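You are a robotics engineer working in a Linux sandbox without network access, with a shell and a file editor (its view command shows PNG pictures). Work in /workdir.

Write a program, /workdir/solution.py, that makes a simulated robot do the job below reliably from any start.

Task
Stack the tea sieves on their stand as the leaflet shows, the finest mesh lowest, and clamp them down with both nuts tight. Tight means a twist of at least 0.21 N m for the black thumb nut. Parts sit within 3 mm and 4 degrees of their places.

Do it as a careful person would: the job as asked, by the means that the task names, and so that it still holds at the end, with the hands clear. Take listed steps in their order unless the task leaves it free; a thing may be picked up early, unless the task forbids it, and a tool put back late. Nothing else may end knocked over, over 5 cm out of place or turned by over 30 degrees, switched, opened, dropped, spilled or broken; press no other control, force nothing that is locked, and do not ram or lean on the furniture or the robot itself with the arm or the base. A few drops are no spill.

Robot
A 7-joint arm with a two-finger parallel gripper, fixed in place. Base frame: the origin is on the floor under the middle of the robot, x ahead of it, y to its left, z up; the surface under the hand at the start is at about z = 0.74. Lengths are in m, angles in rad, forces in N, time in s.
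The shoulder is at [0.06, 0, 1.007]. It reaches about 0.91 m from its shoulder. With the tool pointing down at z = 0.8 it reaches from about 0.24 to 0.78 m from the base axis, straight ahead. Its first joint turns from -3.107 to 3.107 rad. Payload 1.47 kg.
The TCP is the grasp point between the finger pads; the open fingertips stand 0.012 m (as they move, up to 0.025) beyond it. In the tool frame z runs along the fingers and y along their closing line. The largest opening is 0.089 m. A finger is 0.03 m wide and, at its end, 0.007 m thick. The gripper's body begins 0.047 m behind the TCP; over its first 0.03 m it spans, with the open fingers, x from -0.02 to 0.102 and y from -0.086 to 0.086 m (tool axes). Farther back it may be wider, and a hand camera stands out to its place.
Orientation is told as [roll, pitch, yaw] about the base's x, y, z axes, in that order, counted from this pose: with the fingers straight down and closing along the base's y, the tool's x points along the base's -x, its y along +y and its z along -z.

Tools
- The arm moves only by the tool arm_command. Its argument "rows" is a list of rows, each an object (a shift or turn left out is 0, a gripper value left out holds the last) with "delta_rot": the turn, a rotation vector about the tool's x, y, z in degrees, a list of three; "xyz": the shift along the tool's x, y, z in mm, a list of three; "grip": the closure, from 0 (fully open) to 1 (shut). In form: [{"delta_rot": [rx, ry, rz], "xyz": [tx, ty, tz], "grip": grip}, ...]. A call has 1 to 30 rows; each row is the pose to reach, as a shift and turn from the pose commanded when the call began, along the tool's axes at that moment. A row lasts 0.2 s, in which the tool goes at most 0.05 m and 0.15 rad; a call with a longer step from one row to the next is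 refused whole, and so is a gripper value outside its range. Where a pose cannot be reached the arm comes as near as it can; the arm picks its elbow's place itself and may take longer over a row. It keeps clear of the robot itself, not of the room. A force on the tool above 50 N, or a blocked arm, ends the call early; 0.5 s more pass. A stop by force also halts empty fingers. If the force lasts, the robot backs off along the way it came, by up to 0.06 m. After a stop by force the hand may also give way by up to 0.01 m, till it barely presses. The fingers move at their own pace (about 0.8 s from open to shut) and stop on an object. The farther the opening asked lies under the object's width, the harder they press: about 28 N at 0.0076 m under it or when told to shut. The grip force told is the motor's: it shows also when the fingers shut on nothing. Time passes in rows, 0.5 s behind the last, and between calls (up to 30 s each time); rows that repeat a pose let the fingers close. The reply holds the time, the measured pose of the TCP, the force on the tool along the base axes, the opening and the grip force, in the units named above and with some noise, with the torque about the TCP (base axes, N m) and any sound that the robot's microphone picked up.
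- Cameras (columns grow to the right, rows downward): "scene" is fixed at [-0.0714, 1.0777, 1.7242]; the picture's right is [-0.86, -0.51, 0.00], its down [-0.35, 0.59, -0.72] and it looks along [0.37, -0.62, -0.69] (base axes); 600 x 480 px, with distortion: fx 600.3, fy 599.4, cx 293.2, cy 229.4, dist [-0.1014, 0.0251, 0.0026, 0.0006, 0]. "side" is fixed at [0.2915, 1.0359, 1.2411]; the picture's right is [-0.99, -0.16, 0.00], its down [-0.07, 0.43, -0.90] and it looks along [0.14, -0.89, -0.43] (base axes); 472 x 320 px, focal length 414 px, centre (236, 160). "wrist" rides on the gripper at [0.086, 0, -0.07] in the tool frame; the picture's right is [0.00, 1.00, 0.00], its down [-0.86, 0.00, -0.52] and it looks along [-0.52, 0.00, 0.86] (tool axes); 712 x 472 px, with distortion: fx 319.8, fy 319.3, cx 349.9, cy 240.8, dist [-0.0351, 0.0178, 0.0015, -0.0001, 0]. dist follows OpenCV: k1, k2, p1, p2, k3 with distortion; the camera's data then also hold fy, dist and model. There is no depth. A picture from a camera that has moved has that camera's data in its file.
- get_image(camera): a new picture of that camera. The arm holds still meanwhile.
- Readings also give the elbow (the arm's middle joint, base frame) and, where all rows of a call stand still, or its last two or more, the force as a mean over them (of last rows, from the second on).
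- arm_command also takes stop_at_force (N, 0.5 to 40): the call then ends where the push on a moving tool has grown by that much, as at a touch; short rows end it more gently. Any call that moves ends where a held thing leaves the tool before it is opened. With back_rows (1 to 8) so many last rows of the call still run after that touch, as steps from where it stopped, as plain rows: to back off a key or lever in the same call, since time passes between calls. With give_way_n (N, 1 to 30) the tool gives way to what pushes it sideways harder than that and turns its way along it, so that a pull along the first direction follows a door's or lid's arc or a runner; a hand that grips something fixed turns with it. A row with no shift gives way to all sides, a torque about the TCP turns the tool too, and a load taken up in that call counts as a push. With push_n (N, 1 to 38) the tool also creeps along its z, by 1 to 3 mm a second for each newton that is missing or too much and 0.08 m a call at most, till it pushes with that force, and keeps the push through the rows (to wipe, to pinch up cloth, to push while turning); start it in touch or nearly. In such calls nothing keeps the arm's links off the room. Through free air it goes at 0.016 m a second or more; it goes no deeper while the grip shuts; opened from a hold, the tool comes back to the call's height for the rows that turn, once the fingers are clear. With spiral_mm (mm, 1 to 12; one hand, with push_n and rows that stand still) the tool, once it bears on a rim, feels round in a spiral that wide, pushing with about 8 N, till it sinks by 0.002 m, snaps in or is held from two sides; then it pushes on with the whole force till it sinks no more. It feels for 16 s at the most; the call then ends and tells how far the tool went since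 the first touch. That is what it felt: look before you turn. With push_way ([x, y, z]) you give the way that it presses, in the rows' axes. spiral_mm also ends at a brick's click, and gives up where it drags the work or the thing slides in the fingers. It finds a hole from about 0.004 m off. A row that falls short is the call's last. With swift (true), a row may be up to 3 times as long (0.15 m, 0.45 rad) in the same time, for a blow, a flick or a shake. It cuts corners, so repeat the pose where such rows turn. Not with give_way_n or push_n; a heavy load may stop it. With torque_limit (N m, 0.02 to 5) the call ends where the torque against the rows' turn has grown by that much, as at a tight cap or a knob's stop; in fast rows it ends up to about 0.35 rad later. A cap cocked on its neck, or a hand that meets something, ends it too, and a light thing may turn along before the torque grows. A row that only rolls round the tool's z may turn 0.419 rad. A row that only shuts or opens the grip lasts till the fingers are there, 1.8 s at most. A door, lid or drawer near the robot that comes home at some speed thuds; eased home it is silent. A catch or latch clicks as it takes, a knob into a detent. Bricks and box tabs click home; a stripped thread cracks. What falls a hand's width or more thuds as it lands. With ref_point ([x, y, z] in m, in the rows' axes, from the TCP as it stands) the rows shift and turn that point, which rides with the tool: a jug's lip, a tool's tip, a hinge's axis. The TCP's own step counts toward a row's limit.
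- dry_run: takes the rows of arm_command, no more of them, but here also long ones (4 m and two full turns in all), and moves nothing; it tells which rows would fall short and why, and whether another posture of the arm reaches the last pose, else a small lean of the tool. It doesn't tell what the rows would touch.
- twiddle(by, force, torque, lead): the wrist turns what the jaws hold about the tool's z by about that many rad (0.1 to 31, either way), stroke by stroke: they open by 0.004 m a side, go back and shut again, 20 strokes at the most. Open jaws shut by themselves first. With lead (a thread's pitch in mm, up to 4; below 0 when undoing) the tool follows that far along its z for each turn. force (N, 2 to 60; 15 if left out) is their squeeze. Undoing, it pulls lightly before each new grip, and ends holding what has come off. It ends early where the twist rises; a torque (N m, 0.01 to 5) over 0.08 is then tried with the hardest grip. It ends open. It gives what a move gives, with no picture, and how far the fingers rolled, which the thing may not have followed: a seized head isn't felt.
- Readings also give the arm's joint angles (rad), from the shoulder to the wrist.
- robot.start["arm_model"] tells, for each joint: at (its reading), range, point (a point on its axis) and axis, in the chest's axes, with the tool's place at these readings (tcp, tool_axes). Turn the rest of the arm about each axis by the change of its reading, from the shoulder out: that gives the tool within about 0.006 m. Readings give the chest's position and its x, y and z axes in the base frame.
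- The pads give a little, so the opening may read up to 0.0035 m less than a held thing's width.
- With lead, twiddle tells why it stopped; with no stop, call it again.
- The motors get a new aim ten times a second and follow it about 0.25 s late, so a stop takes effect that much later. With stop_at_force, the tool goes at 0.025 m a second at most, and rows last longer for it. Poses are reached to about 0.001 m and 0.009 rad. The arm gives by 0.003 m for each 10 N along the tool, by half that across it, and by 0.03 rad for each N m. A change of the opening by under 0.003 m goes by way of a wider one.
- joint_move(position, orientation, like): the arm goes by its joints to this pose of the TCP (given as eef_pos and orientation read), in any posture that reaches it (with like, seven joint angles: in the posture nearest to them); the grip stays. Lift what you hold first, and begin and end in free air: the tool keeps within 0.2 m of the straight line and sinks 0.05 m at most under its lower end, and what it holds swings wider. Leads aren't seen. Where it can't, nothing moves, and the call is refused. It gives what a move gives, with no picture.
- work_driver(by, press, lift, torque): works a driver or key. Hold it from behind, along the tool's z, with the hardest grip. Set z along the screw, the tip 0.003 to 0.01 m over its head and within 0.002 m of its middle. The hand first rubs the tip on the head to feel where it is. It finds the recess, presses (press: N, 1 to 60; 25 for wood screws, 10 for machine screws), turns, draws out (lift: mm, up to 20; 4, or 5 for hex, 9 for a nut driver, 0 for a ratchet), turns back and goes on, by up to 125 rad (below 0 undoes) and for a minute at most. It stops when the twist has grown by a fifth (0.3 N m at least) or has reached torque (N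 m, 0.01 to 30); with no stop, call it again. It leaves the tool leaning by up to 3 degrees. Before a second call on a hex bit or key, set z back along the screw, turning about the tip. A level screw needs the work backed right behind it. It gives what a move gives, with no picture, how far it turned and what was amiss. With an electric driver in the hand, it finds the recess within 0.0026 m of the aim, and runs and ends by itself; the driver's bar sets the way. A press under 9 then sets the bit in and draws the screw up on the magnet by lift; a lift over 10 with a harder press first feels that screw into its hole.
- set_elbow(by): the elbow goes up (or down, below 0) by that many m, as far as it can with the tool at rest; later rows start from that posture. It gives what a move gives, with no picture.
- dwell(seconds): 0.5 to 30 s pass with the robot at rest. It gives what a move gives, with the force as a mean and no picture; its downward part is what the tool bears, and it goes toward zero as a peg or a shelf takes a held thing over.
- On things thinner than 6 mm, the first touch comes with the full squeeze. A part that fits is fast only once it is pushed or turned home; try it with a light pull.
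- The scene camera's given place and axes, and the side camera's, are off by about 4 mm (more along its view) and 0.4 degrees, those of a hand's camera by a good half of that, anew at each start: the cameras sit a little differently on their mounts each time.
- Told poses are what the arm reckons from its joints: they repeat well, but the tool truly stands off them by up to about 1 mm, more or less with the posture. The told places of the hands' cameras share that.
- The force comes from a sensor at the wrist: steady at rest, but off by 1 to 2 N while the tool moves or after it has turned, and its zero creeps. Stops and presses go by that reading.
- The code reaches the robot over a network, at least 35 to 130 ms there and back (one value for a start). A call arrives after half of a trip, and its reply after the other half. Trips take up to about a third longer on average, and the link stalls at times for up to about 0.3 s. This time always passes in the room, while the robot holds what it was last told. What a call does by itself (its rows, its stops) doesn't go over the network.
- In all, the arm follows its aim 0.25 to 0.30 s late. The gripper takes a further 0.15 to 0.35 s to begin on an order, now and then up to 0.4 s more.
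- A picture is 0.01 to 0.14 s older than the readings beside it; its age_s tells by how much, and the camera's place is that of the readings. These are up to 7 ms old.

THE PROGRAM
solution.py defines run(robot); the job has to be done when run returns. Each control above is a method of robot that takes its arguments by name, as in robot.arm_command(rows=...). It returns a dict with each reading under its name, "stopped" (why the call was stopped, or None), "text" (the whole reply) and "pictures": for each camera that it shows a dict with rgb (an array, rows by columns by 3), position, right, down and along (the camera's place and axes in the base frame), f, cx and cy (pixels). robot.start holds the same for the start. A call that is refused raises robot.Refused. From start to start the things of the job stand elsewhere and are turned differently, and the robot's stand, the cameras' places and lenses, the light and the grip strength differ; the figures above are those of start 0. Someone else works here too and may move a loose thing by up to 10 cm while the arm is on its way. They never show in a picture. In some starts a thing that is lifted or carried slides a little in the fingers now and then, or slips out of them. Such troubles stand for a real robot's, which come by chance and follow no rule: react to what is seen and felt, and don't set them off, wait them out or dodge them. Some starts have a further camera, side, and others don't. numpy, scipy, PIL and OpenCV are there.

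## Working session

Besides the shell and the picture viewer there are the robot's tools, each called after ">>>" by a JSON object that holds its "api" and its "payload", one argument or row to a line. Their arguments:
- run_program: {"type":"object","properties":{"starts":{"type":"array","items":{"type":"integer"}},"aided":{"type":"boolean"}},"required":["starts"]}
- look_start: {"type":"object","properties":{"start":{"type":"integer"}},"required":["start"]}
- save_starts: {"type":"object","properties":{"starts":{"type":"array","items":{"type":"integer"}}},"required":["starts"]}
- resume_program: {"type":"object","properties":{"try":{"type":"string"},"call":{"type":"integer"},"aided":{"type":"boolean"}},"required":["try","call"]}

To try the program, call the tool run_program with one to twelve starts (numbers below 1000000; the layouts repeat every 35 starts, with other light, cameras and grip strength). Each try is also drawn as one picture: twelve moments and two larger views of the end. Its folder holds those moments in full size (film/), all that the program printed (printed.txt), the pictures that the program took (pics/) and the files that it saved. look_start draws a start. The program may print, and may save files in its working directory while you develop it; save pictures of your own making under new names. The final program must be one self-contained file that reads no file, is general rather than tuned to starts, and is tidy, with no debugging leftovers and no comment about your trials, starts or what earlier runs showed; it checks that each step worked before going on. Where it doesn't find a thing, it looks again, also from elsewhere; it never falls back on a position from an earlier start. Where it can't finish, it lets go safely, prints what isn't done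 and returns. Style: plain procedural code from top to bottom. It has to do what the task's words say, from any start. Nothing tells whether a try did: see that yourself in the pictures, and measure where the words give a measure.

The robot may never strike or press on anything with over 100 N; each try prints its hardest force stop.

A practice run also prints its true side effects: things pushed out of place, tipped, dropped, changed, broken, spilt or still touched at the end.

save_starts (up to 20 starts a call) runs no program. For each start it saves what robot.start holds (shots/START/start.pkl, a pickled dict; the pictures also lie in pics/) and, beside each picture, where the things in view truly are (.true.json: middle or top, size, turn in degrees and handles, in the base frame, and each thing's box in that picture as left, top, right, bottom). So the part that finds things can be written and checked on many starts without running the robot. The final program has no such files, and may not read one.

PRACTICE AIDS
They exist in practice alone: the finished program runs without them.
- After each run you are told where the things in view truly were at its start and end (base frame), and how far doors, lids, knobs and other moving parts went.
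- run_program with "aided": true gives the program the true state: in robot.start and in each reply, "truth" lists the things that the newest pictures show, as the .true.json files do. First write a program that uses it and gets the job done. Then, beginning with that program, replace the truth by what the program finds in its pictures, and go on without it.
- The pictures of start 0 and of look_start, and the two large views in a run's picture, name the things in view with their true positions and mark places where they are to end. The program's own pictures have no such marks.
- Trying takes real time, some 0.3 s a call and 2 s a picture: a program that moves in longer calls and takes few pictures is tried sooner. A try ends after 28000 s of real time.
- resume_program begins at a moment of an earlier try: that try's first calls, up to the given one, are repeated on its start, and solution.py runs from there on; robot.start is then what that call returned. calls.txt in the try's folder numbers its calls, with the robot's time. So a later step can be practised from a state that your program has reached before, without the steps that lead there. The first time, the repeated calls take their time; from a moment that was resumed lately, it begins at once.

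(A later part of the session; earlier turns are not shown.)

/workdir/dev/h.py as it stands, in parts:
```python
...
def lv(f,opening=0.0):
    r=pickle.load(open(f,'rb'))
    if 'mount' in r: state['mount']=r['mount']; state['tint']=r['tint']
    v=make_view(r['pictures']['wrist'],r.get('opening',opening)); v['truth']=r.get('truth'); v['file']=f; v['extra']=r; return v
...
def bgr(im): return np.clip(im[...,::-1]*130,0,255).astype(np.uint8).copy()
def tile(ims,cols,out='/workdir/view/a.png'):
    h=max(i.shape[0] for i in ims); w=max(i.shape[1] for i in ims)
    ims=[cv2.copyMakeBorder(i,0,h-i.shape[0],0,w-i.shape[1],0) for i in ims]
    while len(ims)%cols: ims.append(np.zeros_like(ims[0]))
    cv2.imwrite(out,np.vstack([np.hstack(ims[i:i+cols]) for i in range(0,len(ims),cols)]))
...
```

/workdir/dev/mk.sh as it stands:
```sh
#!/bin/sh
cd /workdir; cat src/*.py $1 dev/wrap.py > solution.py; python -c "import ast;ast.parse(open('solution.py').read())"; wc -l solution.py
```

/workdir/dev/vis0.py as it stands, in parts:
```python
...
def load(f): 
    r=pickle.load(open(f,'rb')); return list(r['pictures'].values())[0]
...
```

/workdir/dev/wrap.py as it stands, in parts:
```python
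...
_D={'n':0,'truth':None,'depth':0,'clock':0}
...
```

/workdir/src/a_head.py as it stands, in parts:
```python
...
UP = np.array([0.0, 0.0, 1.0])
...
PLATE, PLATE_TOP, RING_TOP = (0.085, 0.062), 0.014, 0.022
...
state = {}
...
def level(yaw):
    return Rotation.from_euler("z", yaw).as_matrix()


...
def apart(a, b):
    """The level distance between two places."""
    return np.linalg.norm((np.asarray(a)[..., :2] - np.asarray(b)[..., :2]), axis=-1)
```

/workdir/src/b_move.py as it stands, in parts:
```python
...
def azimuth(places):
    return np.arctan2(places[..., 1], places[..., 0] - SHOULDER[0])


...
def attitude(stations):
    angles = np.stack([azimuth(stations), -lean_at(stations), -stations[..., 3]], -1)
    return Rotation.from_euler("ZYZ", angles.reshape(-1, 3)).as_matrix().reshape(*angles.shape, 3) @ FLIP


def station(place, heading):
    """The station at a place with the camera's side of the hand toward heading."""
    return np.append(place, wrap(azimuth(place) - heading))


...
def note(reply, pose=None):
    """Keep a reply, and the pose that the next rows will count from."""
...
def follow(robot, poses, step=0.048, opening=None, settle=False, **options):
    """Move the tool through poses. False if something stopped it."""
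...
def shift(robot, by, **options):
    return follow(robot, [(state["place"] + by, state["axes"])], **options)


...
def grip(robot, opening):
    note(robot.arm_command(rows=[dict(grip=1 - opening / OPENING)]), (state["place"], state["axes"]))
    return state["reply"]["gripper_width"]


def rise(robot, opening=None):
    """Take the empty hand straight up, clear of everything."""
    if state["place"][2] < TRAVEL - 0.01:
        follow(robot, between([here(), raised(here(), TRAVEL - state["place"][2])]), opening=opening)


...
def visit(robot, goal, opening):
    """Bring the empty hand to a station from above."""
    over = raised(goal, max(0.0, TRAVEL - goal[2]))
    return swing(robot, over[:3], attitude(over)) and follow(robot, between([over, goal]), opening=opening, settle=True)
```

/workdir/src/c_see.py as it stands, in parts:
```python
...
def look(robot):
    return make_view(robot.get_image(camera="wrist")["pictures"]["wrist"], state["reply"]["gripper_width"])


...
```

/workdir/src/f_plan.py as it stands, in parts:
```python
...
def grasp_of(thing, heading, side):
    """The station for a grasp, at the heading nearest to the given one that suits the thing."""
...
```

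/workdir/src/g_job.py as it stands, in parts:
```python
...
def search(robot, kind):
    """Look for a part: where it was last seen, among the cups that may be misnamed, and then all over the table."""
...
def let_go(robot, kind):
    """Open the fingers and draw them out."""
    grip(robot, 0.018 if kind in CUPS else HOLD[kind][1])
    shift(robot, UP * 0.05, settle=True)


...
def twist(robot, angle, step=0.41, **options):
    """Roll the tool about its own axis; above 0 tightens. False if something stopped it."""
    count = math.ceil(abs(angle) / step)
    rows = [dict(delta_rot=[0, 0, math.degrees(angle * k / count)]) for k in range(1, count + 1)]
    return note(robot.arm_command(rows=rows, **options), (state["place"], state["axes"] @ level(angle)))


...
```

```bash
cd /workdir/dev; python - <<'E'
from h import *
for s in (0,1,7,12):
    last=None
    for f in sorted(glob.glob(f'../runs/015_start{s}/v*.pkl')):
        r=pickle.load(open(f,'rb'))
        t=[(t['name'][:6],t['centre'],t['yaw'],t['tilt'],t['foot_top_z']) for t in r['truth'] if t['name'] in('clamp bar','black thumb nut') and t['centre'][2]>0.9]
        if t and t!=last: print(s,f[-8:],t); last=t
E
grep -E "^\s*#" ../runs/015_start1/printed.txt | sed -n '/#29[0-9] /,/#33[0-9] /p' | head -0; awk '/> run_down/,/< run_down/' ../runs/015_start1/printed.txt | grep -E "torque_limit|run_down" | cut -c1-170;  awk '/> start_nut/,/< start_nut/' ../runs/015_start{1,7,12}/printed.txt | cut -c1-150
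```

```text
0 v261.pkl [('clamp ', [0.486, 0.112, 0.943], 89.0, 0, [0.929, 0.957])]
0 v266.pkl [('clamp ', [0.487, 0.112, 0.911], 89.0, 0, [0.897, 0.925])]
0 v381.pkl [('clamp ', [0.486, 0.111, 0.914], 89.0, 4, [0.895, 0.933]), ('black ', [0.485, 0.045, 0.935], 5.0, 0, [0.924, 0.945])]
1 v206.pkl [('clamp ', [0.442, 0.36, 0.943], 146.0, 0, [0.929, 0.957])]
1 v210.pkl [('clamp ', [0.442, 0.36, 0.939], 146.0, 0, [0.925, 0.953])]
1 v215.pkl [('clamp ', [0.443, 0.359, 0.911], 146.0, 0, [0.897, 0.925])]
1 v330.pkl [('clamp ', [0.444, 0.358, 0.913], 147.0, 3, [0.895, 0.932]), ('black ', [0.499, 0.323, 0.935], -13.0, 0, [0.924, 0.945])]
7 v230.pkl [('clamp ', [0.541, 0.024, 0.943], -8.0, 0, [0.929, 0.958])]
7 v234.pkl [('clamp ', [0.54, 0.024, 0.939], -8.0, 0, [0.924, 0.953])]
7 v238.pkl [('clamp ', [0.54, 0.024, 0.939], -8.0, 0, [0.925, 0.953])]
7 v243.pkl [('clamp ', [0.543, 0.024, 0.911], -8.0, 0, [0.897, 0.925])]
7 v353.pkl [('clamp ', [0.543, 0.023, 0.911], -8.0, 0, [0.897, 0.926]), ('black ', [0.608, 0.014, 0.935], -126.0, 0, [0.925, 0.946])]
12 v250.pkl [('clamp ', [0.667, 0.029, 0.943], -177.0, 0, [0.929, 0.957])]
12 v255.pkl [('clamp ', [0.666, 0.029, 0.911], -176.0, 0, [0.897, 0.925])]
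12 v364.pkl [('clamp ', [0.666, 0.029, 0.913], -176.0, 3, [0.895, 0.931]), ('black ', [0.6, 0.025, 0.935], -131.0, 0, [0.924, 0.945])]
  > run_down  -1
    #294 t=405.6 arm_c 13 {'torque_limit': 0.1} pos=[0.4987 0.3218 0.96  ] w=0.0307 F=[ 1.9 -2.   0.7] Mz=-0.010 j7=2.562  
    #299 t=415.9 arm_c 13 {'torque_limit': 0.1} pos=[0.4987 0.3215 0.9587] w=0.0307 F=[ 1.2 -2.   0.7] Mz=-0.030 j7=2.557  
    #304 t=426.2 arm_c 13 {'torque_limit': 0.1} pos=[0.4987 0.322  0.9576] w=0.0307 F=[ 3.3 -0.8  0.3] Mz=-0.020 j7=2.559  
    #309 t=436.6 arm_c 13 {'torque_limit': 0.1} pos=[0.4984 0.3216 0.9566] w=0.0307 F=[ 1.3 -2.9  0.4] Mz=-0.040 j7=2.559  
    #314 t=446.8 arm_c 13 {'torque_limit': 0.1} pos=[0.4984 0.3219 0.9555] w=0.0307 F=[ 3.4 -0.8  0.1] Mz=-0.030 j7=2.564  
    #319 t=457.3 arm_c 13 {'torque_limit': 0.1} pos=[0.4986 0.3219 0.9542] w=0.0307 F=[ 3.4 -0.4  0.2] Mz=-0.010 j7=2.56  
    #324 t=466.4 arm_c 13 {'torque_limit': 0.1} pos=[0.4991 0.3234 0.9542] w=0.0307 F=[ 0.2 -1.8  1. ] Mz=-0.190 j7=-0.585 STOP stopped in row 7: the torque grew by the a
  < run_down True  cpu=0.1
  > run_down  1
    #405 t=583.0 arm_c 13 {'torque_limit': 0.1} pos=[0.3888 0.3956 0.9598] w=0.0307 F=[5.1 2.2 0.4] Mz=-0.020 j7=2.611  
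    #410 t=593.3 arm_c 13 {'torque_limit': 0.1} pos=[0.3887 0.3952 0.959 ] w=0.0307 F=[4.2 2.4 0.4] Mz=-0.020 j7=2.611  
    #415 t=605.4 arm_c 13 {'torque_limit': 0.1} pos=[0.3886 0.395  0.9578] w=0.0307 F=[ 3.7 -0.3  1. ] Mz=-0.010 j7=2.609  
    #420 t=612.7 arm_c 13 {'torque_limit': 0.1} pos=[0.3885 0.3955 0.9575] w=0.0307 F=[ 0.9 -0.1  0.3] Mz=-0.050 j7=-2.433 STOP stopped in row 2: the torque grew by the a
  < run_down True  cpu=0.1
  > start_nut  <plan nut side=0 grasp=[ 0.4489  0.1129  0.7695 -1.7409] over=[ 0.4979  0.3233  0.9785 -1.6   ] cost=0.08>
    #286 t=387.0 arm_c 1  pos=[0.4983 0.3231 0.9735] w=0.0307 F=[-0.3 -0.2 -0.1] Mz=0.010 j7=-1.553  
    #287 t=390.1 arm_c 14 {'stop_at_force': 4} pos=[0.4985 0.3234 0.9615] w=0.0307 F=[ 1.   0.1 -0.3] Mz=0.000 j7=-1.552 STOP stopped in row 12: the f
    #288 t=393.1 arm_c 11 {'push_n': 5} pos=[0.4987 0.3221 0.9605] w=0.0307 F=[ 0.5 -2.5  4.7] Mz=-0.010 j7=2.553  
    #289 t=395.2 arm_c 6 {'stop_at_force': 4} pos=[0.4987 0.3221 0.9605] w=0.0307 F=[ 2.1 -1.1  0.5] Mz=0.010 j7=2.557 STOP stopped in row 6: the forc
  < start_nut True  cpu=0.0
  > start_nut  <plan nut side=0 grasp=[ 0.5007  0.0324  0.7695 -2.0001] over=[ 0.3878  0.3962  0.9785 -1.6   ] cost=0.30>
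    #397 t=564.8 arm_c 1  pos=[0.3882 0.3958 0.9735] w=0.0307 F=[-0.3 -0.3 -0.5] Mz=0.010 j7=-1.546  
    #398 t=567.8 arm_c 14 {'stop_at_force': 4} pos=[0.3888 0.3956 0.9614] w=0.0307 F=[0.1 0.4 0.4] Mz=0.000 j7=-1.543 STOP stopped in row 12: the forc
    #399 t=570.9 arm_c 11 {'push_n': 5} pos=[0.3888 0.3954 0.9605] w=0.0307 F=[1.1 0.5 3.4] Mz=0.010 j7=2.611  
    #400 t=572.8 arm_c 6 {'stop_at_force': 4} pos=[0.3888 0.3954 0.9605] w=0.0307 F=[1.1 0.  0.6] Mz=-0.030 j7=2.606 STOP stopped in row 6: the force 
  < start_nut True  cpu=0.0
  > start_nut  <plan nut side=0 grasp=[ 0.5752 -0.4159  0.7695 -1.585 ] over=[ 0.6064  0.0147  0.9785 -1.6   ] cost=0.45>
    #314 t=413.8 arm_c 1  pos=[0.6068 0.015  0.9732] w=0.0307 F=[-0.2  0.2  0.1] Mz=0.010 j7=-1.527  
    #315 t=416.7 arm_c 14 {'stop_at_force': 4} pos=[0.608  0.0146 0.9617] w=0.0307 F=[ 5.7  0.  -3.7] Mz=-0.020 j7=-1.525 STOP stopped in row 12: the 
    #316 t=419.7 arm_c 11 {'push_n': 5} pos=[0.608  0.0144 0.9608] w=0.0307 F=[1.  1.  3.6] Mz=0.040 j7=2.569  
    #317 t=421.6 arm_c 6 {'stop_at_force': 4} pos=[0.608  0.0144 0.9608] w=0.0307 F=[ 4.6  0.4 -1.1] Mz=0.020 j7=2.574 STOP stopped in row 6: the forc
  < start_nut True  cpu=0.0
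  > start_nut  <plan nut side=0 grasp=[ 0.4009  0.0011  0.7695 -1.4354] over=[ 0.4756  0.0325  0.9785 -1.6   ] cost=0.45>
    #420 t=587.1 arm_c 1  pos=[0.4755 0.0326 0.9731] w=0.0307 F=[0.1 0.3 0.1] Mz=0.010 j7=-1.604  
    #421 t=590.1 arm_c 14 {'stop_at_force': 4} pos=[0.4772 0.0327 0.9614] w=0.0307 F=[ 0.2 -0.1  0.2] Mz=0.000 j7=-1.604 STOP stopped in row 12: the f
    #422 t=593.1 arm_c 11 {'push_n': 5} pos=[0.4767 0.0325 0.9605] w=0.0307 F=[-0.6  0.4  6.6] Mz=0.020 j7=2.539  
    #423 t=594.7 arm_c 6 {'stop_at_force': 4} pos=[0.4767 0.0325 0.9605] w=0.0307 F=[ 0.4 -0.1 -0.1] Mz=0.000 j7=2.539 STOP stopped in row 5: the forc
  < start_nut True  cpu=0.0
  > start_nut  <plan nut side=0 grasp=[ 0.5848 -0.2419  0.7695 -2.0716] over=[ 0.6005  0.0249  0.9785 -1.6   ] cost=0.10>
    #320 t=474.8 arm_c 1  pos=[0.6003 0.0246 0.9738] w=0.0308 F=[ 0.1 -0.1 -0.2] Mz=0.000 j7=-1.566  
    #321 t=477.9 arm_c 14 {'stop_at_force': 4} pos=[0.6    0.025  0.9614] w=0.0308 F=[0.  0.2 0.1] Mz=0.000 j7=-1.564 STOP stopped in row 12: the forc
    #322 t=481.0 arm_c 11 {'push_n': 5} pos=[0.5998 0.0251 0.9606] w=0.0308 F=[-2.   0.5  4.7] Mz=0.030 j7=2.55  
    #323 t=483.2 arm_c 6 {'stop_at_force': 4} pos=[0.5999 0.0251 0.9606] w=0.0308 F=[-0.1  0.1 -0.6] Mz=-0.030 j7=2.546 STOP stopped in row 6: the for
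  < start_nut True  cpu=0.0
  > start_nut  <plan nut side=0 grasp=[ 0.7528 -0.1689  0.7695 -1.3496] over=[ 0.7322  0.0334  0.9785 -1.6   ] cost=1.55>
    #440 t=699.0 arm_c 1  pos=[0.7319 0.0331 0.9736] w=0.0308 F=[ 0.3 -0.1 -0.6] Mz=-0.010 j7=-1.56  
    #441 t=702.0 arm_c 14 {'stop_at_force': 4} pos=[0.7316 0.0331 0.962 ] w=0.0308 F=[-0.2  0.1 -0.3] Mz=0.010 j7=-1.559 STOP stopped in row 12: the f
    #442 t=705.2 arm_c 11 {'push_n': 5} pos=[0.7318 0.0338 0.9608] w=0.0308 F=[-0.9 -0.3  3.7] Mz=0.050 j7=2.449  
    #443 t=707.0 arm_c 6 {'stop_at_force': 4} pos=[0.7318 0.0338 0.9608] w=0.0308 F=[ 0.1  0.  -3.4] Mz=-0.030 j7=2.447  
    #444 t=707.9 arm_c 1  pos=[0.7319 0.0338 0.9609] w=0.0308 F=[  0.4   0.1 -17.4] Mz=-0.010 j7=2.449  
    #445 t=710.8 arm_c 11  pos=[0.7348 0.0325 0.9804] w=0.0308 F=[-1.2  0.1  3. ] Mz=-0.030 j7=-1.553  
    #446 t=711.7 arm_c 1  pos=[0.7333 0.0334 0.9709] w=0.0308 F=[-0.5  0.1 -0.2] Mz=-0.010 j7=-1.552  
    #447 t=713.9 arm_c 14 {'stop_at_force': 4} pos=[0.7321 0.033  0.9617] w=0.0308 F=[-3.7  0.  -0.6] Mz=-0.010 j7=-1.552 STOP stopped in row 8: the f
    #448 t=717.0 arm_c 11 {'push_n': 5} pos=[0.7322 0.0332 0.961 ] w=0.0308 F=[-5.9  0.   3.9] Mz=0.040 j7=2.452  
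    #449 t=718.9 arm_c 6 {'stop_at_force': 4} pos=[0.7322 0.0332 0.961 ] w=0.0308 F=[-5.   0.2 -1.2] Mz=0.010 j7=2.454  
    #450 t=719.8 arm_c 1  pos=[0.7324 0.0333 0.961 ] w=0.0308 F=[ -3.4   0.2 -10.8] Mz=0.000 j7=2.457  
    #451 t=722.7 arm_c 11  pos=[0.7351 0.0321 0.9731] w=0.0308 F=[-0.2  1.   1.3] Mz=-0.010 j7=-1.55  
    #452 t=723.5 arm_c 1  pos=[0.731  0.0343 0.9708] w=0.0308 F=[-0.4 -0.1 -0.1] Mz=0.000 j7=-1.541  
    #453 t=726.0 arm_c 14 {'stop_at_force': 4} pos=[0.732  0.0335 0.962 ] w=0.0308 F=[ 2.4 -0.7 -0.4] Mz=-0.010 j7=-1.539 STOP stopped in row 9: the f
    #454 t=729.1 arm_c 11 {'push_n': 5} pos=[0.732  0.0333 0.961 ] w=0.0308 F=[ 2.8 -1.7  3.6] Mz=0.020 j7=2.457  
    #455 t=731.3 arm_c 6 {'stop_at_force': 4} pos=[0.732  0.0334 0.9611] w=0.0308 F=[ 3.1 -1.3 -0.4] Mz=0.020 j7=2.459 STOP stopped in row 6: the forc
  < start_nut True  cpu=0.1
```

```bash
cd /workdir/dev; grep -A8 "> gauge_stand" ../runs/015_start7/printed.txt | grep image | head -12; python - <<'E'
from h import *
import re
ims=[]
L=open('../runs/015_start0/printed.txt').read().split('\n')
for i,l in enumerate(L):
    if l.startswith('> gauge_stand'):
        ns=[int(m[1]) for x in L[i:i+9] if (m:=re.search(r'#(\d+) image',x))][:1]
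        for n in ns:
            v=lv(f'../runs/015_start0/v{n:03d}.pkl'); ims.append(bgr(v['img'])); print(n)
tile(ims,2)
E
```

```text
  #19 image
  #21 image
  #177 image
  #179 image
  #247 image
  #249 image
  #353 image
  #355 image
20
181
270
381
```

View /workdir/view/a.png

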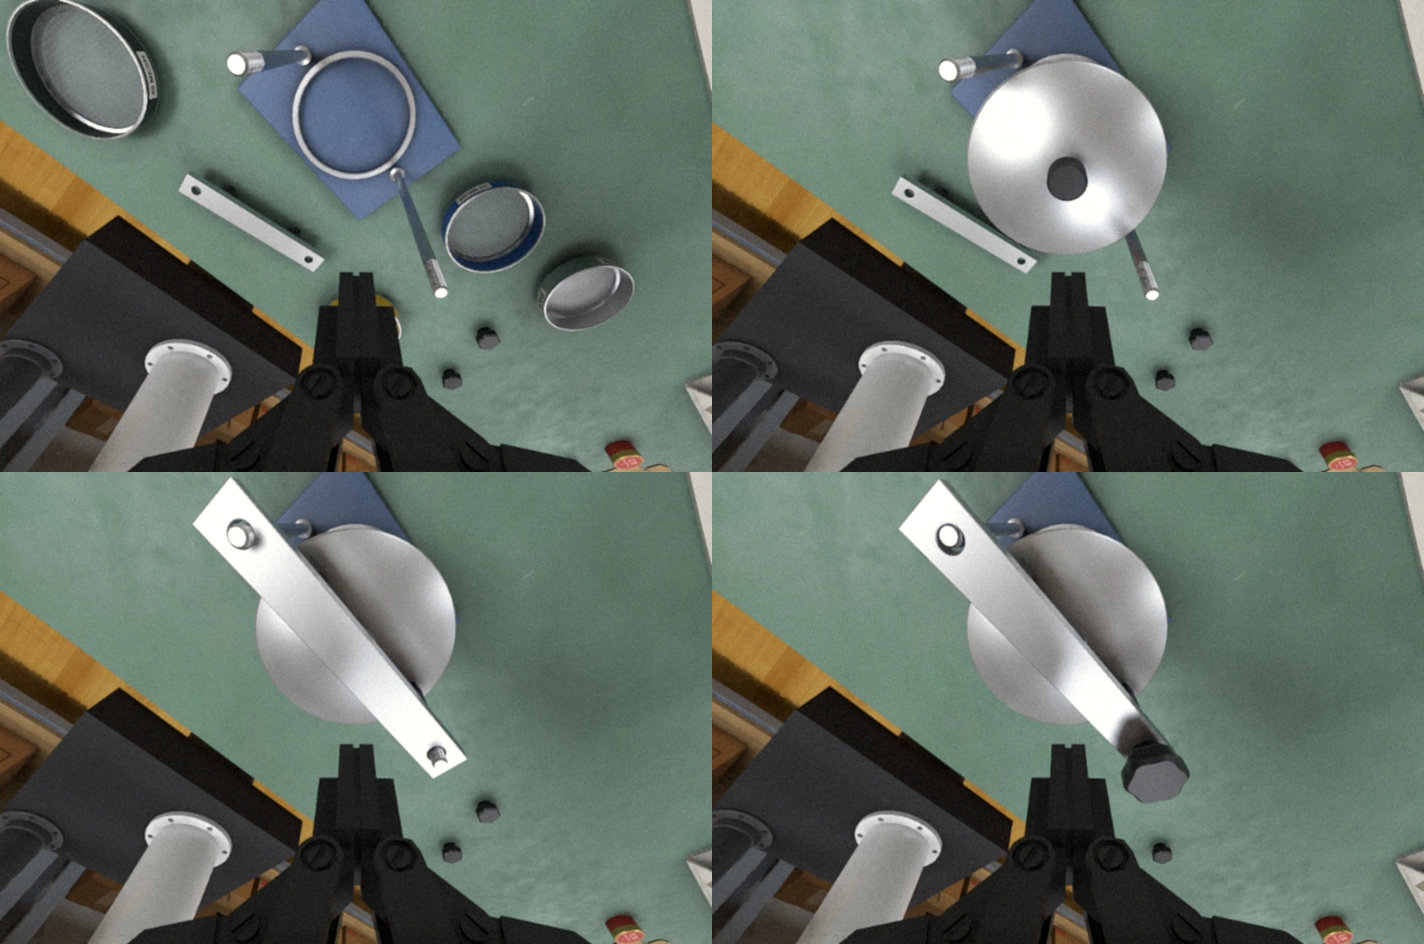

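```bash
cd /workdir; for s in 0 7 12; do awk '/> run_down/,/< run_down/' runs/015_start$s/printed.txt | grep -E "torque_limit|> run_down" | awk '/run_down/{printf "\n"; next}{printf "%s ", $0~/STOP/ ? "STOP:" $(NF-20) $(NF-21) $(NF-19): "."}'; done; echo; grep -h "STOP.*torque" runs/015_start{0,7,12}/printed.txt | cut -c1-170; cat > dev/exp1.py <<'E'

def run(robot):
    state.clear(); state.update(mount=np.zeros(3), parts=[], done=[], nuts={}, stack=RING_TOP)
    note(robot.start)
    rods=[np.array([0.608,0.0144]),np.array([0.4765,0.0323])]
    def show():
        v=look(robot); print('TRUTH',[(t['name'][:6],t['centre'],t['yaw'],t['tilt']) for t in _D['truth'] if t['name'] in('clamp bar','black thumb nut','sieve stand','sieve lid')])
        return [t for t in _D['truth'] if t['name']=='black thumb nut']
    def onto(rod):
        rise(robot)
        at=station(np.array([*rod,1.0]),azimuth(np.array([*rod,1.0]))+1.0)
        visit(robot,at,0.044)
        t=min(show(),key=lambda t:apart(t['centre'],rod))
        g=grasp_of(dict(kind='nut',place=np.array([*rod,0.9455]),axes=level(np.radians(t['yaw']))),azimuth(at)-at[3],0)
        follow(robot,[(g[:3]+UP*0.03,attitude(g)),(g[:3],attitude(g))],settle=True)
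        grip(robot,0.0)
    for torque in (0.15,0.28):
      for rod in rods:
        onto(rod)
        r=robot.twiddle(by=6.28,force=15,torque=torque,lead=1.25); note(r); print(r['text'])
        let_go(robot,'nut'); show()
    for rod in rods:
        onto(rod)
        print(robot.dwell(seconds=0.5)['moment'])
        for k in range(22):
            twist(robot,0.02)
            r=robot.dwell(seconds=0.5); print('step',k,r['moment'],r['ft_force'],r['joint angles'][6],r['gripper_width'],r['grip_force'])
            if abs(r['moment'][2])>(0.35 if rod is rods[0] else 1.2): break
        let_go(robot,'nut'); show()
E
dev/mk.sh dev/exp1.py
```

```text
. . . . . . STOP:j7=-0.527Mz=-0.100STOP 
. . . . . STOP:j7=1.74Mz=-0.050STOP 
. . . . . STOP:j7=0.48Mz=-0.110STOP 
. . . . . . STOP:j7=-1.302Mz=-0.080STOP 
. . . . STOP:j7=1.026Mz=-0.060STOP 
    #375 t=564.2 arm_c 13 {'torque_limit': 0.1} pos=[0.4857 0.0454 0.9541] w=0.0308 F=[0.9 2.5 0.6] Mz=-0.100 j7=-0.527 STOP stopped in row 7: the torque grew by the amou
    #347 t=487.1 arm_c 13 {'torque_limit': 0.1} pos=[0.6076 0.0131 0.9543] w=0.0307 F=[ 1.3 -0.3  0. ] Mz=-0.050 j7=1.74 STOP stopped in row 13: the torque grew by the am
    #453 t=660.0 arm_c 13 {'torque_limit': 0.1} pos=[0.4778 0.0321 0.9547] w=0.0307 F=[0.7 0.  0.6] Mz=-0.110 j7=0.48 STOP stopped in row 9: the torque grew by the amount
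    #358 t=564.9 arm_c 13 {'torque_limit': 0.1} pos=[0.5998 0.0247 0.9538] w=0.0308 F=[-0.9 -0.2  0.7] Mz=-0.080 j7=-1.302 STOP stopped in row 5: the torque grew by the a
    #480 t=795.9 arm_c 13 {'torque_limit': 0.1} pos=[0.7321 0.0337 0.9555] w=0.0308 F=[-1.6 -0.1  0.4] Mz=-0.060 j7=1.026 STOP stopped in row 10: the torque grew by the a
1159 solution.py
```

>>> {"api": "resume_program", "payload": {
  "try": "runs/015_start7",
  "call": 456,
  "aided": true
}}

```text
start 7: the program ran to its end; ended at 855 s after 147 calls; force stops 0; side effects: none; picture: runs/016_start7/film.png
truly, at the start (base frame, m): sieve stand middle [0.543, 0.023, 0.836], turned 172.0 degrees; sieve pan middle [0.578, -0.275, 0.754], turned -70.0 degrees; black test sieve middle [0.38, 0.178, 0.754], turned -79.0 degrees; yellow test sieve middle [0.398, -0.22, 0.754], turned -120.0 degrees; green test sieve middle [0.611, 0.344, 0.754], turned 14.0 degrees; blue test sieve middle [0.685, -0.131, 0.754], turned 99.0 degrees; red test sieve middle [0.587, 0.185, 0.754], turned 79.0 degrees; sieve lid middle [0.377, 0.355, 0.752], turned -103.0 degrees; clamp bar middle [0.321, -0.04, 0.754], turned -82.0 degrees; black thumb nut middle [0.576, -0.416, 0.75], turned 22.0 degrees; black thumb nut middle [0.402, 0.001, 0.75], turned -7.0 degrees
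truly, at the end (base frame, m): sieve stand middle [0.542, 0.023, 0.836], turned 172.0 degrees; sieve pan middle [0.543, 0.023, 0.77], turned -9.0 degrees; black test sieve middle [0.543, 0.024, 0.792], turned -49.0 degrees; yellow test sieve middle [0.543, 0.024, 0.814], turned -121.0 degrees; green test sieve middle [0.543, 0.024, 0.836], turned -17.0 degrees; blue test sieve middle [0.543, 0.024, 0.858], turned 128.0 degrees; red test sieve middle [0.542, 0.024, 0.88], turned 64.0 degrees; sieve lid middle [0.542, 0.025, 0.9], turned -134.0 degrees; clamp bar middle [0.543, 0.024, 0.911], turned -8.0 degrees; black thumb nut middle [0.608, 0.014, 0.935], turned -170.0 degrees; black thumb nut middle [0.477, 0.033, 0.935], turned 156.0 degrees; sieve leaflet middle [0.822, 0.253, 0.873], turned -92.0 degrees
2 0.9535] w=0.0268 F=[ 2.6 -0.2 -0.3] Mz=0.130 j7=-0.679  
step 14 [0.14, 0.3, 0.13] [2.6, -0.2, -0.3] -0.679 0.0268 28.1
#131 t=840.9 arm_c 1  pos=[0.4763 0.0322 0.9535] w=0.0268 F=[ 1.3 -0.8 -0.2] Mz=0.270 j7=-0.661  
#132 t=841.9 dwell 0 {'seconds': 0.5} pos=[0.4763 0.0322 0.9535] w=0.0268 F=[ 2.1  0.  -0.2] Mz=0.190 j7=-0.656  
step 15 [0.04, -0.07, 0.19] [2.1, 0.0, -0.2] -0.656 0.0268 28.1
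#133 t=842.7 arm_c 1  pos=[0.4763 0.0322 0.9535] w=0.0268 F=[ 1.4 -0.2 -0.1] Mz=0.400 j7=-0.641  
#134 t=843.8 dwell 0 {'seconds': 0.5} pos=[0.4763 0.0322 0.9535] w=0.0268 F=[ 0.  -0.5  0. ] Mz=0.220 j7=-0.635  
step 16 [0.01, -0.18, 0.22] [0.0, -0.5, 0.0] -0.635 0.0268 28.2
#135 t=844.5 arm_c 1  pos=[0.4763 0.0322 0.9535] w=0.0268 F=[ 0.4 -0.8  0.3] Mz=0.360 j7=-0.62  
#136 t=845.6 dwell 0 {'seconds': 0.5} pos=[0.4763 0.0322 0.9535] w=0.0268 F=[0.1 0.1 0.6] Mz=0.300 j7=-0.614  
step 17 [0.05, 0.3, 0.3] [0.1, 0.1, 0.6] -0.614 0.0268 28.3
#137 t=846.4 arm_c 1  pos=[0.4763 0.0322 0.9535] w=0.0268 F=[ 1.4  0.  -0.2] Mz=0.440 j7=-0.599  
#138 t=847.4 dwell 0 {'seconds': 0.5} pos=[0.4763 0.0323 0.9535] w=0.0268 F=[ 2.8 -0.9 -0.3] Mz=0.050 j7=-0.592  
step 18 [0.18, 0.1, 0.05] [2.8, -0.9, -0.3] -0.592 0.0268 27.9
#139 t=848.2 arm_c 1  pos=[0.4763 0.0322 0.9535] w=0.0268 F=[-0.7  0.1  0.7] Mz=0.450 j7=-0.585  
#140 t=849.3 dwell 0 {'seconds': 0.5} pos=[0.4763 0.0322 0.9535] w=0.0268 F=[-0.4  0.4  1.1] Mz=0.390 j7=-0.579  
step 19 [-0.11, 0.26, 0.39] [-0.4, 0.4, 1.1] -0.579 0.0268 28.0
#141 t=850.1 arm_c 1  pos=[0.4763 0.0323 0.9535] w=0.0268 F=[ 1.7  0.1 -0.5] Mz=0.460 j7=-0.562  
#142 t=851.1 dwell 0 {'seconds': 0.5} pos=[0.4763 0.0323 0.9535] w=0.0268 F=[ 1.6 -0.7 -0.5] Mz=0.090 j7=-0.557  
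step 20 [0.16, -0.09, 0.09] [1.6, -0.7, -0.5] -0.557 0.0268 27.6
#143 t=851.9 arm_c 1  pos=[0.4763 0.0323 0.9535] w=0.0268 F=[ 0.9  0.4 -0.3] Mz=0.460 j7=-0.543  
#144 t=853.0 dwell 0 {'seconds': 0.5} pos=[0.4763 0.0323 0.9535] w=0.0268 F=[-0.8  0.2  1.1] Mz=0.300 j7=-0.538  
step 21 [-0.02, 0.15, 0.3] [-0.8, 0.2, 1.1] -0.538 0.0268 27.8
#145 t=854.1 arm_c 1  pos=[0.4762 0.0323 0.9535] w=0.0439 F=[ 0.5 -0.3 -0.4] Mz=0.000 j7=-0.529  
#146 t=855.3 arm_c 3  pos=[0.4769 0.0323 1.0044] w=0.0439 F=[ 0.3 -0.4  0.3] Mz=-0.010 j7=-0.529  
#147 image
TRUTH [('sieve ', [0.542, 0.023, 0.836], 172.0, 0), ('sieve ', [0.542, 0.025, 0.9], -134.0, 0), ('clamp ', [0.543, 0.024, 0.911], -8.0, 0), ('black ', [0.608, 0.014, 0.935], -170.0, 0), ('black ', [0.477, 0.033, 0.935], 156.0, 0)]
END clock 855.3
```

```bash
cd /workdir; f=runs/016_start7/printed.txt; grep -vE "^#.*(dwell|image|joint)|^step|^(clock|eef|orient|ft_f|moment|gripper|grip_f|joint|elbow|chest)" $f | cut -c1-330 | head -48; grep -E "^step" $f | cut -c1-100 | paste - - ; grep -E "arm_c 1 " $f | tail -46 | grep -oE "Mz=[^ ]*" | tr '\n' ' '
```

```text
#2 t=667.0 arm_c 3  pos=[0.608  0.0145 0.9999] w=0.0439 F=[ 0.6 -0.2 -0.3] Mz=0.000 j7=-0.99  
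TRUTH [('sieve ', [0.542, 0.023, 0.836], 172.0, 0), ('sieve ', [0.542, 0.025, 0.9], -133.0, 0), ('clamp ', [0.543, 0.024, 0.911], -7.0, 0), ('black ', [0.608, 0.014, 0.935], -126.0, 0), ('black ', [0.477, 0.032, 0.935], -113.0, 0)]
#4 t=668.3 arm_c 3  pos=[0.6081 0.0142 0.9537] w=0.0439 F=[ 0.6 -0.2 -0.1] Mz=0.000 j7=-0.906  
#5 t=670.2 arm_c 1  pos=[0.6077 0.0146 0.9537] w=0.0268 F=[-1.9  0.5  0.4] Mz=0.020 j7=-0.908  
#6 t=682.0 twidd 0 {'by': 6.28, 'force': 15, 'torque': 0.15, 'lead': 1.25} pos=[0.6077 0.0147 0.9537] w=0.0408 F=[ 0.5 -0.3  0. ] Mz=-0.010 j7=-0.77 STOP the twist at the wrist rose to the torque asked for 
mean force: [0.39, -0.31, 0.01]
fingers rolled: 0.017
strokes: 2
stopped: the twist at the wrist rose to the torque asked for
#7 t=683.3 arm_c 1  pos=[0.6077 0.0147 0.9537] w=0.0439 F=[ 0.5 -0.1 -0.1] Mz=-0.010 j7=-0.77  
#8 t=684.5 arm_c 3  pos=[0.6069 0.0146 1.0036] w=0.0439 F=[ 0.6 -0.2  0.3] Mz=-0.020 j7=-0.77  
TRUTH [('sieve ', [0.542, 0.023, 0.836], 172.0, 0), ('sieve ', [0.542, 0.025, 0.9], -133.0, 0), ('clamp ', [0.543, 0.024, 0.911], -7.0, 0), ('black ', [0.608, 0.014, 0.935], -135.0, 0), ('black ', [0.477, 0.032, 0.935], -113.0, 0)]
#10 t=685.7 arm_c 2  pos=[0.6076 0.0153 1.0598] w=0.0439 F=[ 0.5 -0.1  0.1] Mz=-0.010 j7=-0.77  
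#12 t=688.3 arm_c 3  pos=[0.4764 0.0322 1.0001] w=0.0439 F=[ 0.4 -0.2  0.2] Mz=-0.010 j7=-1.011  
TRUTH [('sieve ', [0.542, 0.023, 0.836], 172.0, 0), ('sieve ', [0.542, 0.025, 0.9], -133.0, 0), ('clamp ', [0.543, 0.024, 0.911], -7.0, 0), ('black ', [0.608, 0.014, 0.935], -135.0, 0), ('black ', [0.477, 0.032, 0.935], -113.0, 0)]
#14 t=689.5 arm_c 3  pos=[0.4757 0.0324 0.954 ] w=0.0439 F=[0.3 0.2 0.1] Mz=0.010 j7=-1.096  
#15 t=691.5 arm_c 1  pos=[0.4767 0.032  0.9538] w=0.0268 F=[ 0.5 -0.4  0.3] Mz=-0.020 j7=-1.101  
#16 t=703.9 twidd 0 {'by': 6.28, 'force': 15, 'torque': 0.15, 'lead': 1.25} pos=[0.4765 0.032  0.9537] w=0.0411 F=[ 0.6 -0.6 -0.1] Mz=-0.010 j7=-0.777 STOP the twist at the wrist rose to the torque asked for 
mean force: [0.61, -0.33, -0.11]
fingers rolled: 0.017
strokes: 2
stopped: the twist at the wrist rose to the torque asked for
#17 t=705.2 arm_c 1  pos=[0.4766 0.0321 0.9537] w=0.0439 F=[ 0.7 -0.5 -0.1] Mz=-0.020 j7=-0.777  
#18 t=706.4 arm_c 3  pos=[0.4766 0.0324 1.004 ] w=0.0439 F=[ 0.3 -0.3  0.1] Mz=-0.010 j7=-0.778  
TRUTH [('sieve ', [0.542, 0.023, 0.836], 172.0, 0), ('sieve ', [0.542, 0.025, 0.9], -133.0, 0), ('clamp ', [0.543, 0.024, 0.911], -7.0, 0), ('black ', [0.608, 0.014, 0.935], -135.0, 0), ('black ', [0.477, 0.032, 0.935], -133.0, 0)]
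#20 t=707.4 arm_c 2  pos=[0.4759 0.0319 1.0603] w=0.0439 F=[ 0.4 -0.4 -0.4] Mz=-0.010 j7=-0.778  
#22 t=710.0 arm_c 3  pos=[0.608  0.0141 1.0001] w=0.0439 F=[ 0.5  0.1 -0.3] Mz=0.000 j7=-0.993  
TRUTH [('sieve ', [0.542, 0.023, 0.836], 172.0, 0), ('sieve ', [0.542, 0.025, 0.9], -133.0, 0), ('clamp ', [0.543, 0.024, 0.911], -7.0, 0), ('black ', [0.608, 0.014, 0.935], -135.0, 0), ('black ', [0.477, 0.032, 0.935], -133.0, 0)]
#24 t=711.5 arm_c 4  pos=[0.6077 0.0147 0.9535] w=0.0439 F=[0.4 0.1 0.1] Mz=-0.010 j7=-0.757  
#25 t=712.9 arm_c 1  pos=[0.6075 0.0149 0.9539] w=0.0268 F=[0.2 0.1 0.1] Mz=-0.020 j7=-0.757  
#26 t=724.8 twidd 0 {'by': 6.28, 'force': 15, 'torque': 0.28, 'lead': 1.25} pos=[0.6075 0.0149 0.954 ] w=0.0408 F=[ 0.1 -0.2 -0.4] Mz=-0.010 j7=-0.585 STOP the twist at the wrist rose to the torque asked for 
mean force: [0.31, -0.03, -0.23]
fingers rolled: 0.017
strokes: 2
stopped: the twist at the wrist rose to the torque asked for
#27 t=726.1 arm_c 1  pos=[0.6075 0.0149 0.954 ] w=0.0439 F=[ 0.3 -0.2 -0.3] Mz=0.000 j7=-0.585  
#28 t=727.2 arm_c 3  pos=[0.6068 0.0146 1.0043] w=0.0439 F=[ 0.6 -0.3 -0.2] Mz=0.000 j7=-0.585  
TRUTH [('sieve ', [0.542, 0.023, 0.836], 172.0, 0), ('sieve ', [0.542, 0.025, 0.9], -133.0, 0), ('clamp ', [0.543, 0.024, 0.911], -7.0, 0), ('black ', [0.608, 0.014, 0.935], -146.0, 0), ('black ', [0.477, 0.032, 0.935], -133.0, 0)]
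#30 t=728.5 arm_c 2  pos=[0.6073 0.0144 1.0599] w=0.0439 F=[ 0.3 -0.5 -0.1] Mz=-0.010 j7=-0.585  
#32 t=731.2 arm_c 3  pos=[0.4761 0.0319 0.9997] w=0.0439 F=[ 0.5 -0.3 -0.3] Mz=0.000 j7=-1.011  
TRUTH [('sieve ', [0.542, 0.023, 0.836], 172.0, 0), ('sieve ', [0.542, 0.025, 0.9], -133.0, 0), ('clamp ', [0.543, 0.024, 0.911], -7.0, 0), ('black ', [0.608, 0.014, 0.935], -146.0, 0), ('black ', [0.477, 0.032, 0.935], -133.0, 0)]
#34 t=732.6 arm_c 4  pos=[0.4764 0.0321 0.9541] w=0.0439 F=[ 0.3 -0.2 -0.2] Mz=-0.020 j7=-0.752  
#35 t=734.4 arm_c 1  pos=[0.4764 0.0319 0.9541] w=0.0268 F=[ 0.7 -0.6 -0.1] Mz=-0.010 j7=-0.752  
#36 t=750.1 twidd 0 {'by': 6.28, 'force': 15, 'torque': 0.28, 'lead': 1.25} pos=[0.4766 0.0321 0.9539] w=0.0408 F=[ 0.4 -0.5 -0.3] Mz=-0.020 j7=-0.965 STOP the twist at the wrist rose to the torque asked for 
mean force: [0.43, -0.31, -0.37]
fingers rolled: 0.646
strokes: 2
stopped: the twist at the wrist rose to the torque asked for
step 0 [0.22, 0.22, 0.01] [-0.6, -0.6, 0.7] -0.559 0.0268 27.6	step 1 [-0.16, -0.16, 0.16] [0.8, -0.5, 0.0] -0.539 0.0268 27.6
step 2 [-0.22, 0.19, 0.2] [-1.1, 0.2, 0.9] -0.517 0.0268 28.1	step 3 [-0.15, -0.09, 0.07] [-0.6, -0.6, 0.5] -0.499 0.0268 28.0
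step 4 [0.25, -0.14, 0.17] [0.1, -0.3, -0.6] -0.476 0.0268 27.9	step 5 [-0.24, 0.19, 0.32] [-0.2, 0.7, 0.7] -0.461 0.0268 28.3
step 6 [0.27, -0.1, 0.01] [1.5, -1.4, -0.1] -0.438 0.0268 28.1	step 7 [-0.12, 0.25, 0.17] [1.2, -0.6, -0.1] -0.424 0.0268 27.6
step 8 [-0.07, 0.04, 0.21] [2.3, -0.6, 0.1] -0.403 0.0268 27.8	step 9 [0.22, -0.12, 0.1] [-1.2, -0.5, 1.0] -0.38 0.0268 28.0
step 10 [-0.2, 0.19, 0.27] [0.5, -0.2, 0.1] -0.365 0.0268 28.3	step 11 [0.03, -0.18, 0.18] [-0.6, -0.3, 0.1] -0.34 0.0268 28.0
step 12 [-0.17, 0.24, 0.19] [0.2, -0.6, 0.2] -0.325 0.0268 28.2	step 13 [0.08, -0.09, 0.22] [2.2, 0.6, -0.2] -0.304 0.0268 28.1
step 14 [-0.07, 0.28, 0.11] [-0.2, -0.8, 0.9] -0.283 0.0268 28.1	step 15 [0.18, -0.15, 0.24] [1.3, 0.0, -0.2] -0.264 0.0268 27.5
step 16 [-0.06, 0.23, 0.16] [0.3, -0.6, 0.2] -0.243 0.0268 27.9	step 17 [-0.23, 0.08, 0.31] [2.5, 0.7, -0.3] -0.225 0.0268 28.0
step 18 [-0.16, 0.27, 0.27] [0.8, -0.8, -0.3] -0.204 0.0268 27.7	step 19 [0.16, -0.16, 0.28] [1.3, 0.0, -0.3] -0.185 0.0268 27.4
step 20 [0.21, 0.03, 0.08] [-1.4, -1.6, 0.9] -0.164 0.0268 28.0	step 21 [-0.01, 0.22, 0.11] [-0.9, -1.4, 1.2] -0.145 0.0268 28.2
step 0 [-0.12, 0.33, 0.13] [1.6, -0.7, 0.0] -0.953 0.0268 27.8	step 1 [-0.07, 0.31, 0.12] [0.7, -0.7, 0.4] -0.932 0.0268 28.2
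step 2 [-0.05, 0.2, 0.16] [-0.6, -0.9, 1.0] -0.916 0.0268 27.9	step 3 [-0.02, -0.11, 0.2] [2.2, 0.0, -0.1] -0.895 0.0268 28.0
step 4 [-0.05, -0.22, 0.11] [0.7, -0.7, -0.3] -0.873 0.0268 28.0	step 5 [-0.03, 0.06, 0.26] [2.7, -0.3, -0.3] -0.859 0.0268 27.4
step 6 [0.0, 0.24, 0.09] [-0.5, -0.3, 1.0] -0.836 0.0268 27.7	step 7 [0.15, 0.29, 0.05] [-0.5, -0.5, 1.4] -0.813 0.0268 27.6
step 8 [0.08, 0.32, 0.17] [0.4, -0.2, 0.7] -0.799 0.0268 28.1	step 9 [0.0, 0.23, 0.11] [3.1, -0.3, -0.3] -0.777 0.0268 28.1
step 10 [0.23, -0.1, 0.18] [-0.8, 0.0, 0.5] -0.754 0.0268 27.3	step 11 [0.14, -0.11, 0.22] [1.1, 0.2, -0.1] -0.738 0.0268 27.7
step 12 [0.11, 0.14, 0.2] [2.4, 0.1, 0.1] -0.717 0.0268 28.3	step 13 [-0.06, 0.09, -0.08] [0.6, -0.7, 0.0] -0.695 0.0268 28.3
step 14 [0.14, 0.3, 0.13] [2.6, -0.2, -0.3] -0.679 0.0268 28.1	step 15 [0.04, -0.07, 0.19] [2.1, 0.0, -0.2] -0.656 0.0268 28.1
step 16 [0.01, -0.18, 0.22] [0.0, -0.5, 0.0] -0.635 0.0268 28.2	step 17 [0.05, 0.3, 0.3] [0.1, 0.1, 0.6] -0.614 0.0268 28.3
step 18 [0.18, 0.1, 0.05] [2.8, -0.9, -0.3] -0.592 0.0268 27.9	step 19 [-0.11, 0.26, 0.39] [-0.4, 0.4, 1.1] -0.579 0.0268 28.0
step 20 [0.16, -0.09, 0.09] [1.6, -0.7, -0.5] -0.557 0.0268 27.6	step 21 [-0.02, 0.15, 0.3] [-0.8, 0.2, 1.1] -0.538 0.0268 27.8
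Mz=0.180 Mz=0.240 Mz=0.220 Mz=0.320 Mz=0.360 Mz=0.360 Mz=0.200 Mz=0.240 Mz=0.400 Mz=0.380 Mz=0.400 Mz=0.330 Mz=0.400 Mz=0.240 Mz=0.380 Mz=0.190 Mz=0.140 Mz=0.250 Mz=0.420 Mz=0.290 Mz=0.420 Mz=-0.010 Mz=0.110 Mz=0.370 Mz=0.250 Mz=0.220 Mz=0.120 Mz=0.120 Mz=0.220 Mz=0.350 Mz=0.120 Mz=0.300 Mz=0.180 Mz=0.180 Mz=0.200 Mz=0.050 Mz=0.170 Mz=0.090 Mz=0.270 Mz=0.400 Mz=0.360 Mz=0.440 Mz=0.450 Mz=0.460 Mz=0.460 Mz=0.000 
```

```bash
cd /workdir; grep TRUTH runs/016_start7/printed.txt | tail -5 | cut -c130-; cat > dev/exp1.py <<'E'

def run(robot):
    state.clear(); state.update(mount=np.zeros(3), parts=[], done=[], nuts={}, stack=RING_TOP)
    note(robot.start)
    rods=[np.array([0.608,0.0144]),np.array([0.4765,0.0323])]
    def show():
        v=look(robot); print('TRUTH',[(t['name'][:9],t['centre'],t['yaw'],t['tilt']) for t in _D['truth'] if t['name'] in('black thumb nut','sieve stand')])
        return [t for t in _D['truth'] if t['name']=='black thumb nut']
    nuts=show()
    for torque in (0.15,0.21,0.21,0.28,0.28,0.35,0.35,0.45,0.6,0.8,1.0):
      for rod in rods:
        at=station(np.array([*rod,1.0]),azimuth(np.array([*rod,1.0]))+1.0)
        t=min(nuts,key=lambda t:apart(t['centre'],rod))
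        g=grasp_of(dict(kind='nut',place=np.array([*rod,0.9455]),axes=level(np.radians(t['yaw']))),azimuth(at)-at[3],0)
        follow(robot,[(g[:3]+UP*0.04,attitude(g)),(g[:3],attitude(g))],settle=True,opening=0.044)
        r=robot.twiddle(by=6.28,force=15,torque=torque,lead=1.25); note(r); print('RES',torque,r['text'][r['text'].find('fingers rolled'):].replace('\n',' | '))
        shift(robot,UP*0.05)
      nuts=show()
E
dev/mk.sh dev/exp1.py
```

```text
 -7.0, 0), ('black ', [0.608, 0.014, 0.935], -146.0, 0), ('black ', [0.477, 0.032, 0.935], 180.0, 0)]
 -7.0, 0), ('black ', [0.608, 0.014, 0.935], -146.0, 0), ('black ', [0.477, 0.032, 0.935], 180.0, 0)]
 -7.0, 0), ('black ', [0.608, 0.014, 0.935], -170.0, 0), ('black ', [0.477, 0.032, 0.935], 180.0, 0)]
 -7.0, 0), ('black ', [0.608, 0.014, 0.935], -170.0, 0), ('black ', [0.477, 0.032, 0.935], 180.0, 0)]
 -8.0, 0), ('black ', [0.608, 0.014, 0.935], -170.0, 0), ('black ', [0.477, 0.033, 0.935], 156.0, 0)]
1148 solution.py
```

>>> {"api": "resume_program", "payload": {
  "try": "runs/015_start7",
  "call": 456,
  "aided": true
}}

```text
start 7: the program ran to its end; ended at 1045 s after 78 calls; force stops 0; side effects: none; picture: runs/017_start7/film.png
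truly, at the start (base frame, m): sieve stand middle [0.543, 0.023, 0.836], turned 172.0 degrees; sieve pan middle [0.578, -0.275, 0.754], turned -70.0 degrees; black test sieve middle [0.38, 0.178, 0.754], turned -79.0 degrees; yellow test sieve middle [0.398, -0.22, 0.754], turned -120.0 degrees; green test sieve middle [0.611, 0.344, 0.754], turned 14.0 degrees; blue test sieve middle [0.685, -0.131, 0.754], turned 99.0 degrees; red test sieve middle [0.587, 0.185, 0.754], turned 79.0 degrees; sieve lid middle [0.377, 0.355, 0.752], turned -103.0 degrees; clamp bar middle [0.321, -0.04, 0.754], turned -82.0 degrees; black thumb nut middle [0.576, -0.416, 0.75], turned 22.0 degrees; black thumb nut middle [0.402, 0.001, 0.75], turned -7.0 degrees
truly, at the end (base frame, m): sieve stand middle [0.542, 0.023, 0.836], turned 172.0 degrees; sieve pan middle [0.543, 0.023, 0.77], turned -9.0 degrees; black test sieve middle [0.543, 0.024, 0.792], turned -49.0 degrees; yellow test sieve middle [0.543, 0.024, 0.814], turned -121.0 degrees; green test sieve middle [0.543, 0.024, 0.836], turned -17.0 degrees; blue test sieve middle [0.543, 0.024, 0.858], turned 128.0 degrees; red test sieve middle [0.542, 0.024, 0.88], turned 65.0 degrees; sieve lid middle [0.542, 0.025, 0.9], turned -133.0 degrees; clamp bar middle [0.543, 0.024, 0.911], turned -8.0 degrees; black thumb nut middle [0.608, 0.014, 0.935], turned 134.0 degrees; black thumb nut middle [0.477, 0.032, 0.935], turned 102.0 degrees; sieve leaflet middle [0.822, 0.253, 0.873], turned -92.0 degrees
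 0.6 fingers rolled: 0.017 | strokes: 2 | stopped: the twist at the wrist rose to the torque asked for
#63 t=940.5 arm_c 2  pos=[0.4761 0.0323 1.0039] w=0.0408 F=[ 0.7 -0.2 -0.4] Mz=-0.010 j7=-0.302  
#64 image
TRUTH [('sieve sta', [0.542, 0.023, 0.836], 172.0, 0), ('black thu', [0.608, 0.014, 0.935], 164.0, 0), ('black thu', [0.477, 0.032, 0.935], 141.0, 0)]
#65 t=942.2 arm_c 5  pos=[0.6081 0.0143 0.9544] w=0.0439 F=[ 0.8 -0.4  0.1] Mz=-0.020 j7=-0.74  
#66 t=955.9 twidd 0 {'by': 6.28, 'force': 15, 'torque': 0.8, 'lead': 1.25} pos=[0.608  0.0148 0.9547] w=0.0411 F=[ 0.8 -0.2 -0.3] Mz=-0.010 j7=-0.387 STOP the twist at the wrist rose to the torque asked for 
RES 0.8 fingers rolled: 0.279 | strokes: 2 | stopped: the twist at the wrist rose to the torque asked for
#67 t=956.9 arm_c 2  pos=[0.6076 0.0149 1.0046] w=0.0411 F=[ 0.5 -0.2 -0.2] Mz=-0.010 j7=-0.387  
#68 t=959.2 arm_c 9  pos=[0.4763 0.0322 0.9542] w=0.0439 F=[ 0.7  0.  -0.2] Mz=-0.010 j7=-1.335  
#69 t=972.5 twidd 0 {'by': 6.28, 'force': 15, 'torque': 0.8, 'lead': 1.25} pos=[0.4769 0.0329 0.9542] w=0.0411 F=[ 0.7  0.  -0.2] Mz=-0.010 j7=-0.967 STOP the twist at the wrist rose to the torque asked for 
RES 0.8 fingers rolled: 0.367 | strokes: 2 | stopped: the twist at the wrist rose to the torque asked for
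#70 t=973.5 arm_c 2  pos=[0.4767 0.0332 1.004 ] w=0.0411 F=[ 0.5 -0.1 -0.3] Mz=-0.010 j7=-0.969  
#71 image
TRUTH [('sieve sta', [0.542, 0.023, 0.836], 172.0, 0), ('black thu', [0.608, 0.014, 0.935], 143.0, 0), ('black thu', [0.477, 0.032, 0.935], 119.0, 0)]
#72 t=975.2 arm_c 5  pos=[0.6085 0.0145 0.9539] w=0.0439 F=[ 0.2 -0.1  0.1] Mz=0.000 j7=-1.414  
#73 t=1008.0 twidd 0 {'by': 6.28, 'force': 15, 'torque': 1.0, 'lead': 1.25} pos=[0.6079 0.0144 0.9527] w=0.0408 F=[ 0.7 -0.2  0. ] Mz=-0.010 j7=0.634  
RES 1.0 fingers rolled: 6.283 | strokes: 4
#74 t=1009.0 arm_c 2  pos=[0.6071 0.014  1.003 ] w=0.0408 F=[ 0.4 -0.2 -0.8] Mz=-0.020 j7=0.637  
#75 t=1012.4 arm_c 14  pos=[0.4758 0.0327 0.9534] w=0.0439 F=[ 0.2 -0.2  0.1] Mz=-0.020 j7=-0.937  
#76 t=1043.8 twidd 0 {'by': 6.28, 'force': 15, 'torque': 1.0, 'lead': 1.25} pos=[0.4764 0.0321 0.9524] w=0.0403 F=[0.1 0.1 0. ] Mz=-0.020 j7=2.129  
RES 1.0 fingers rolled: 6.283 | strokes: 4
#77 t=1044.8 arm_c 2  pos=[0.4772 0.0319 1.0033] w=0.0403 F=[ 0.   0.2 -0.2] Mz=-0.010 j7=2.126  
#78 image
TRUTH [('sieve sta', [0.542, 0.023, 0.836], 172.0, 0), ('black thu', [0.608, 0.014, 0.935], 134.0, 0), ('black thu', [0.477, 0.032, 0.935], 102.0, 0)]
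END clock 1044.8
```

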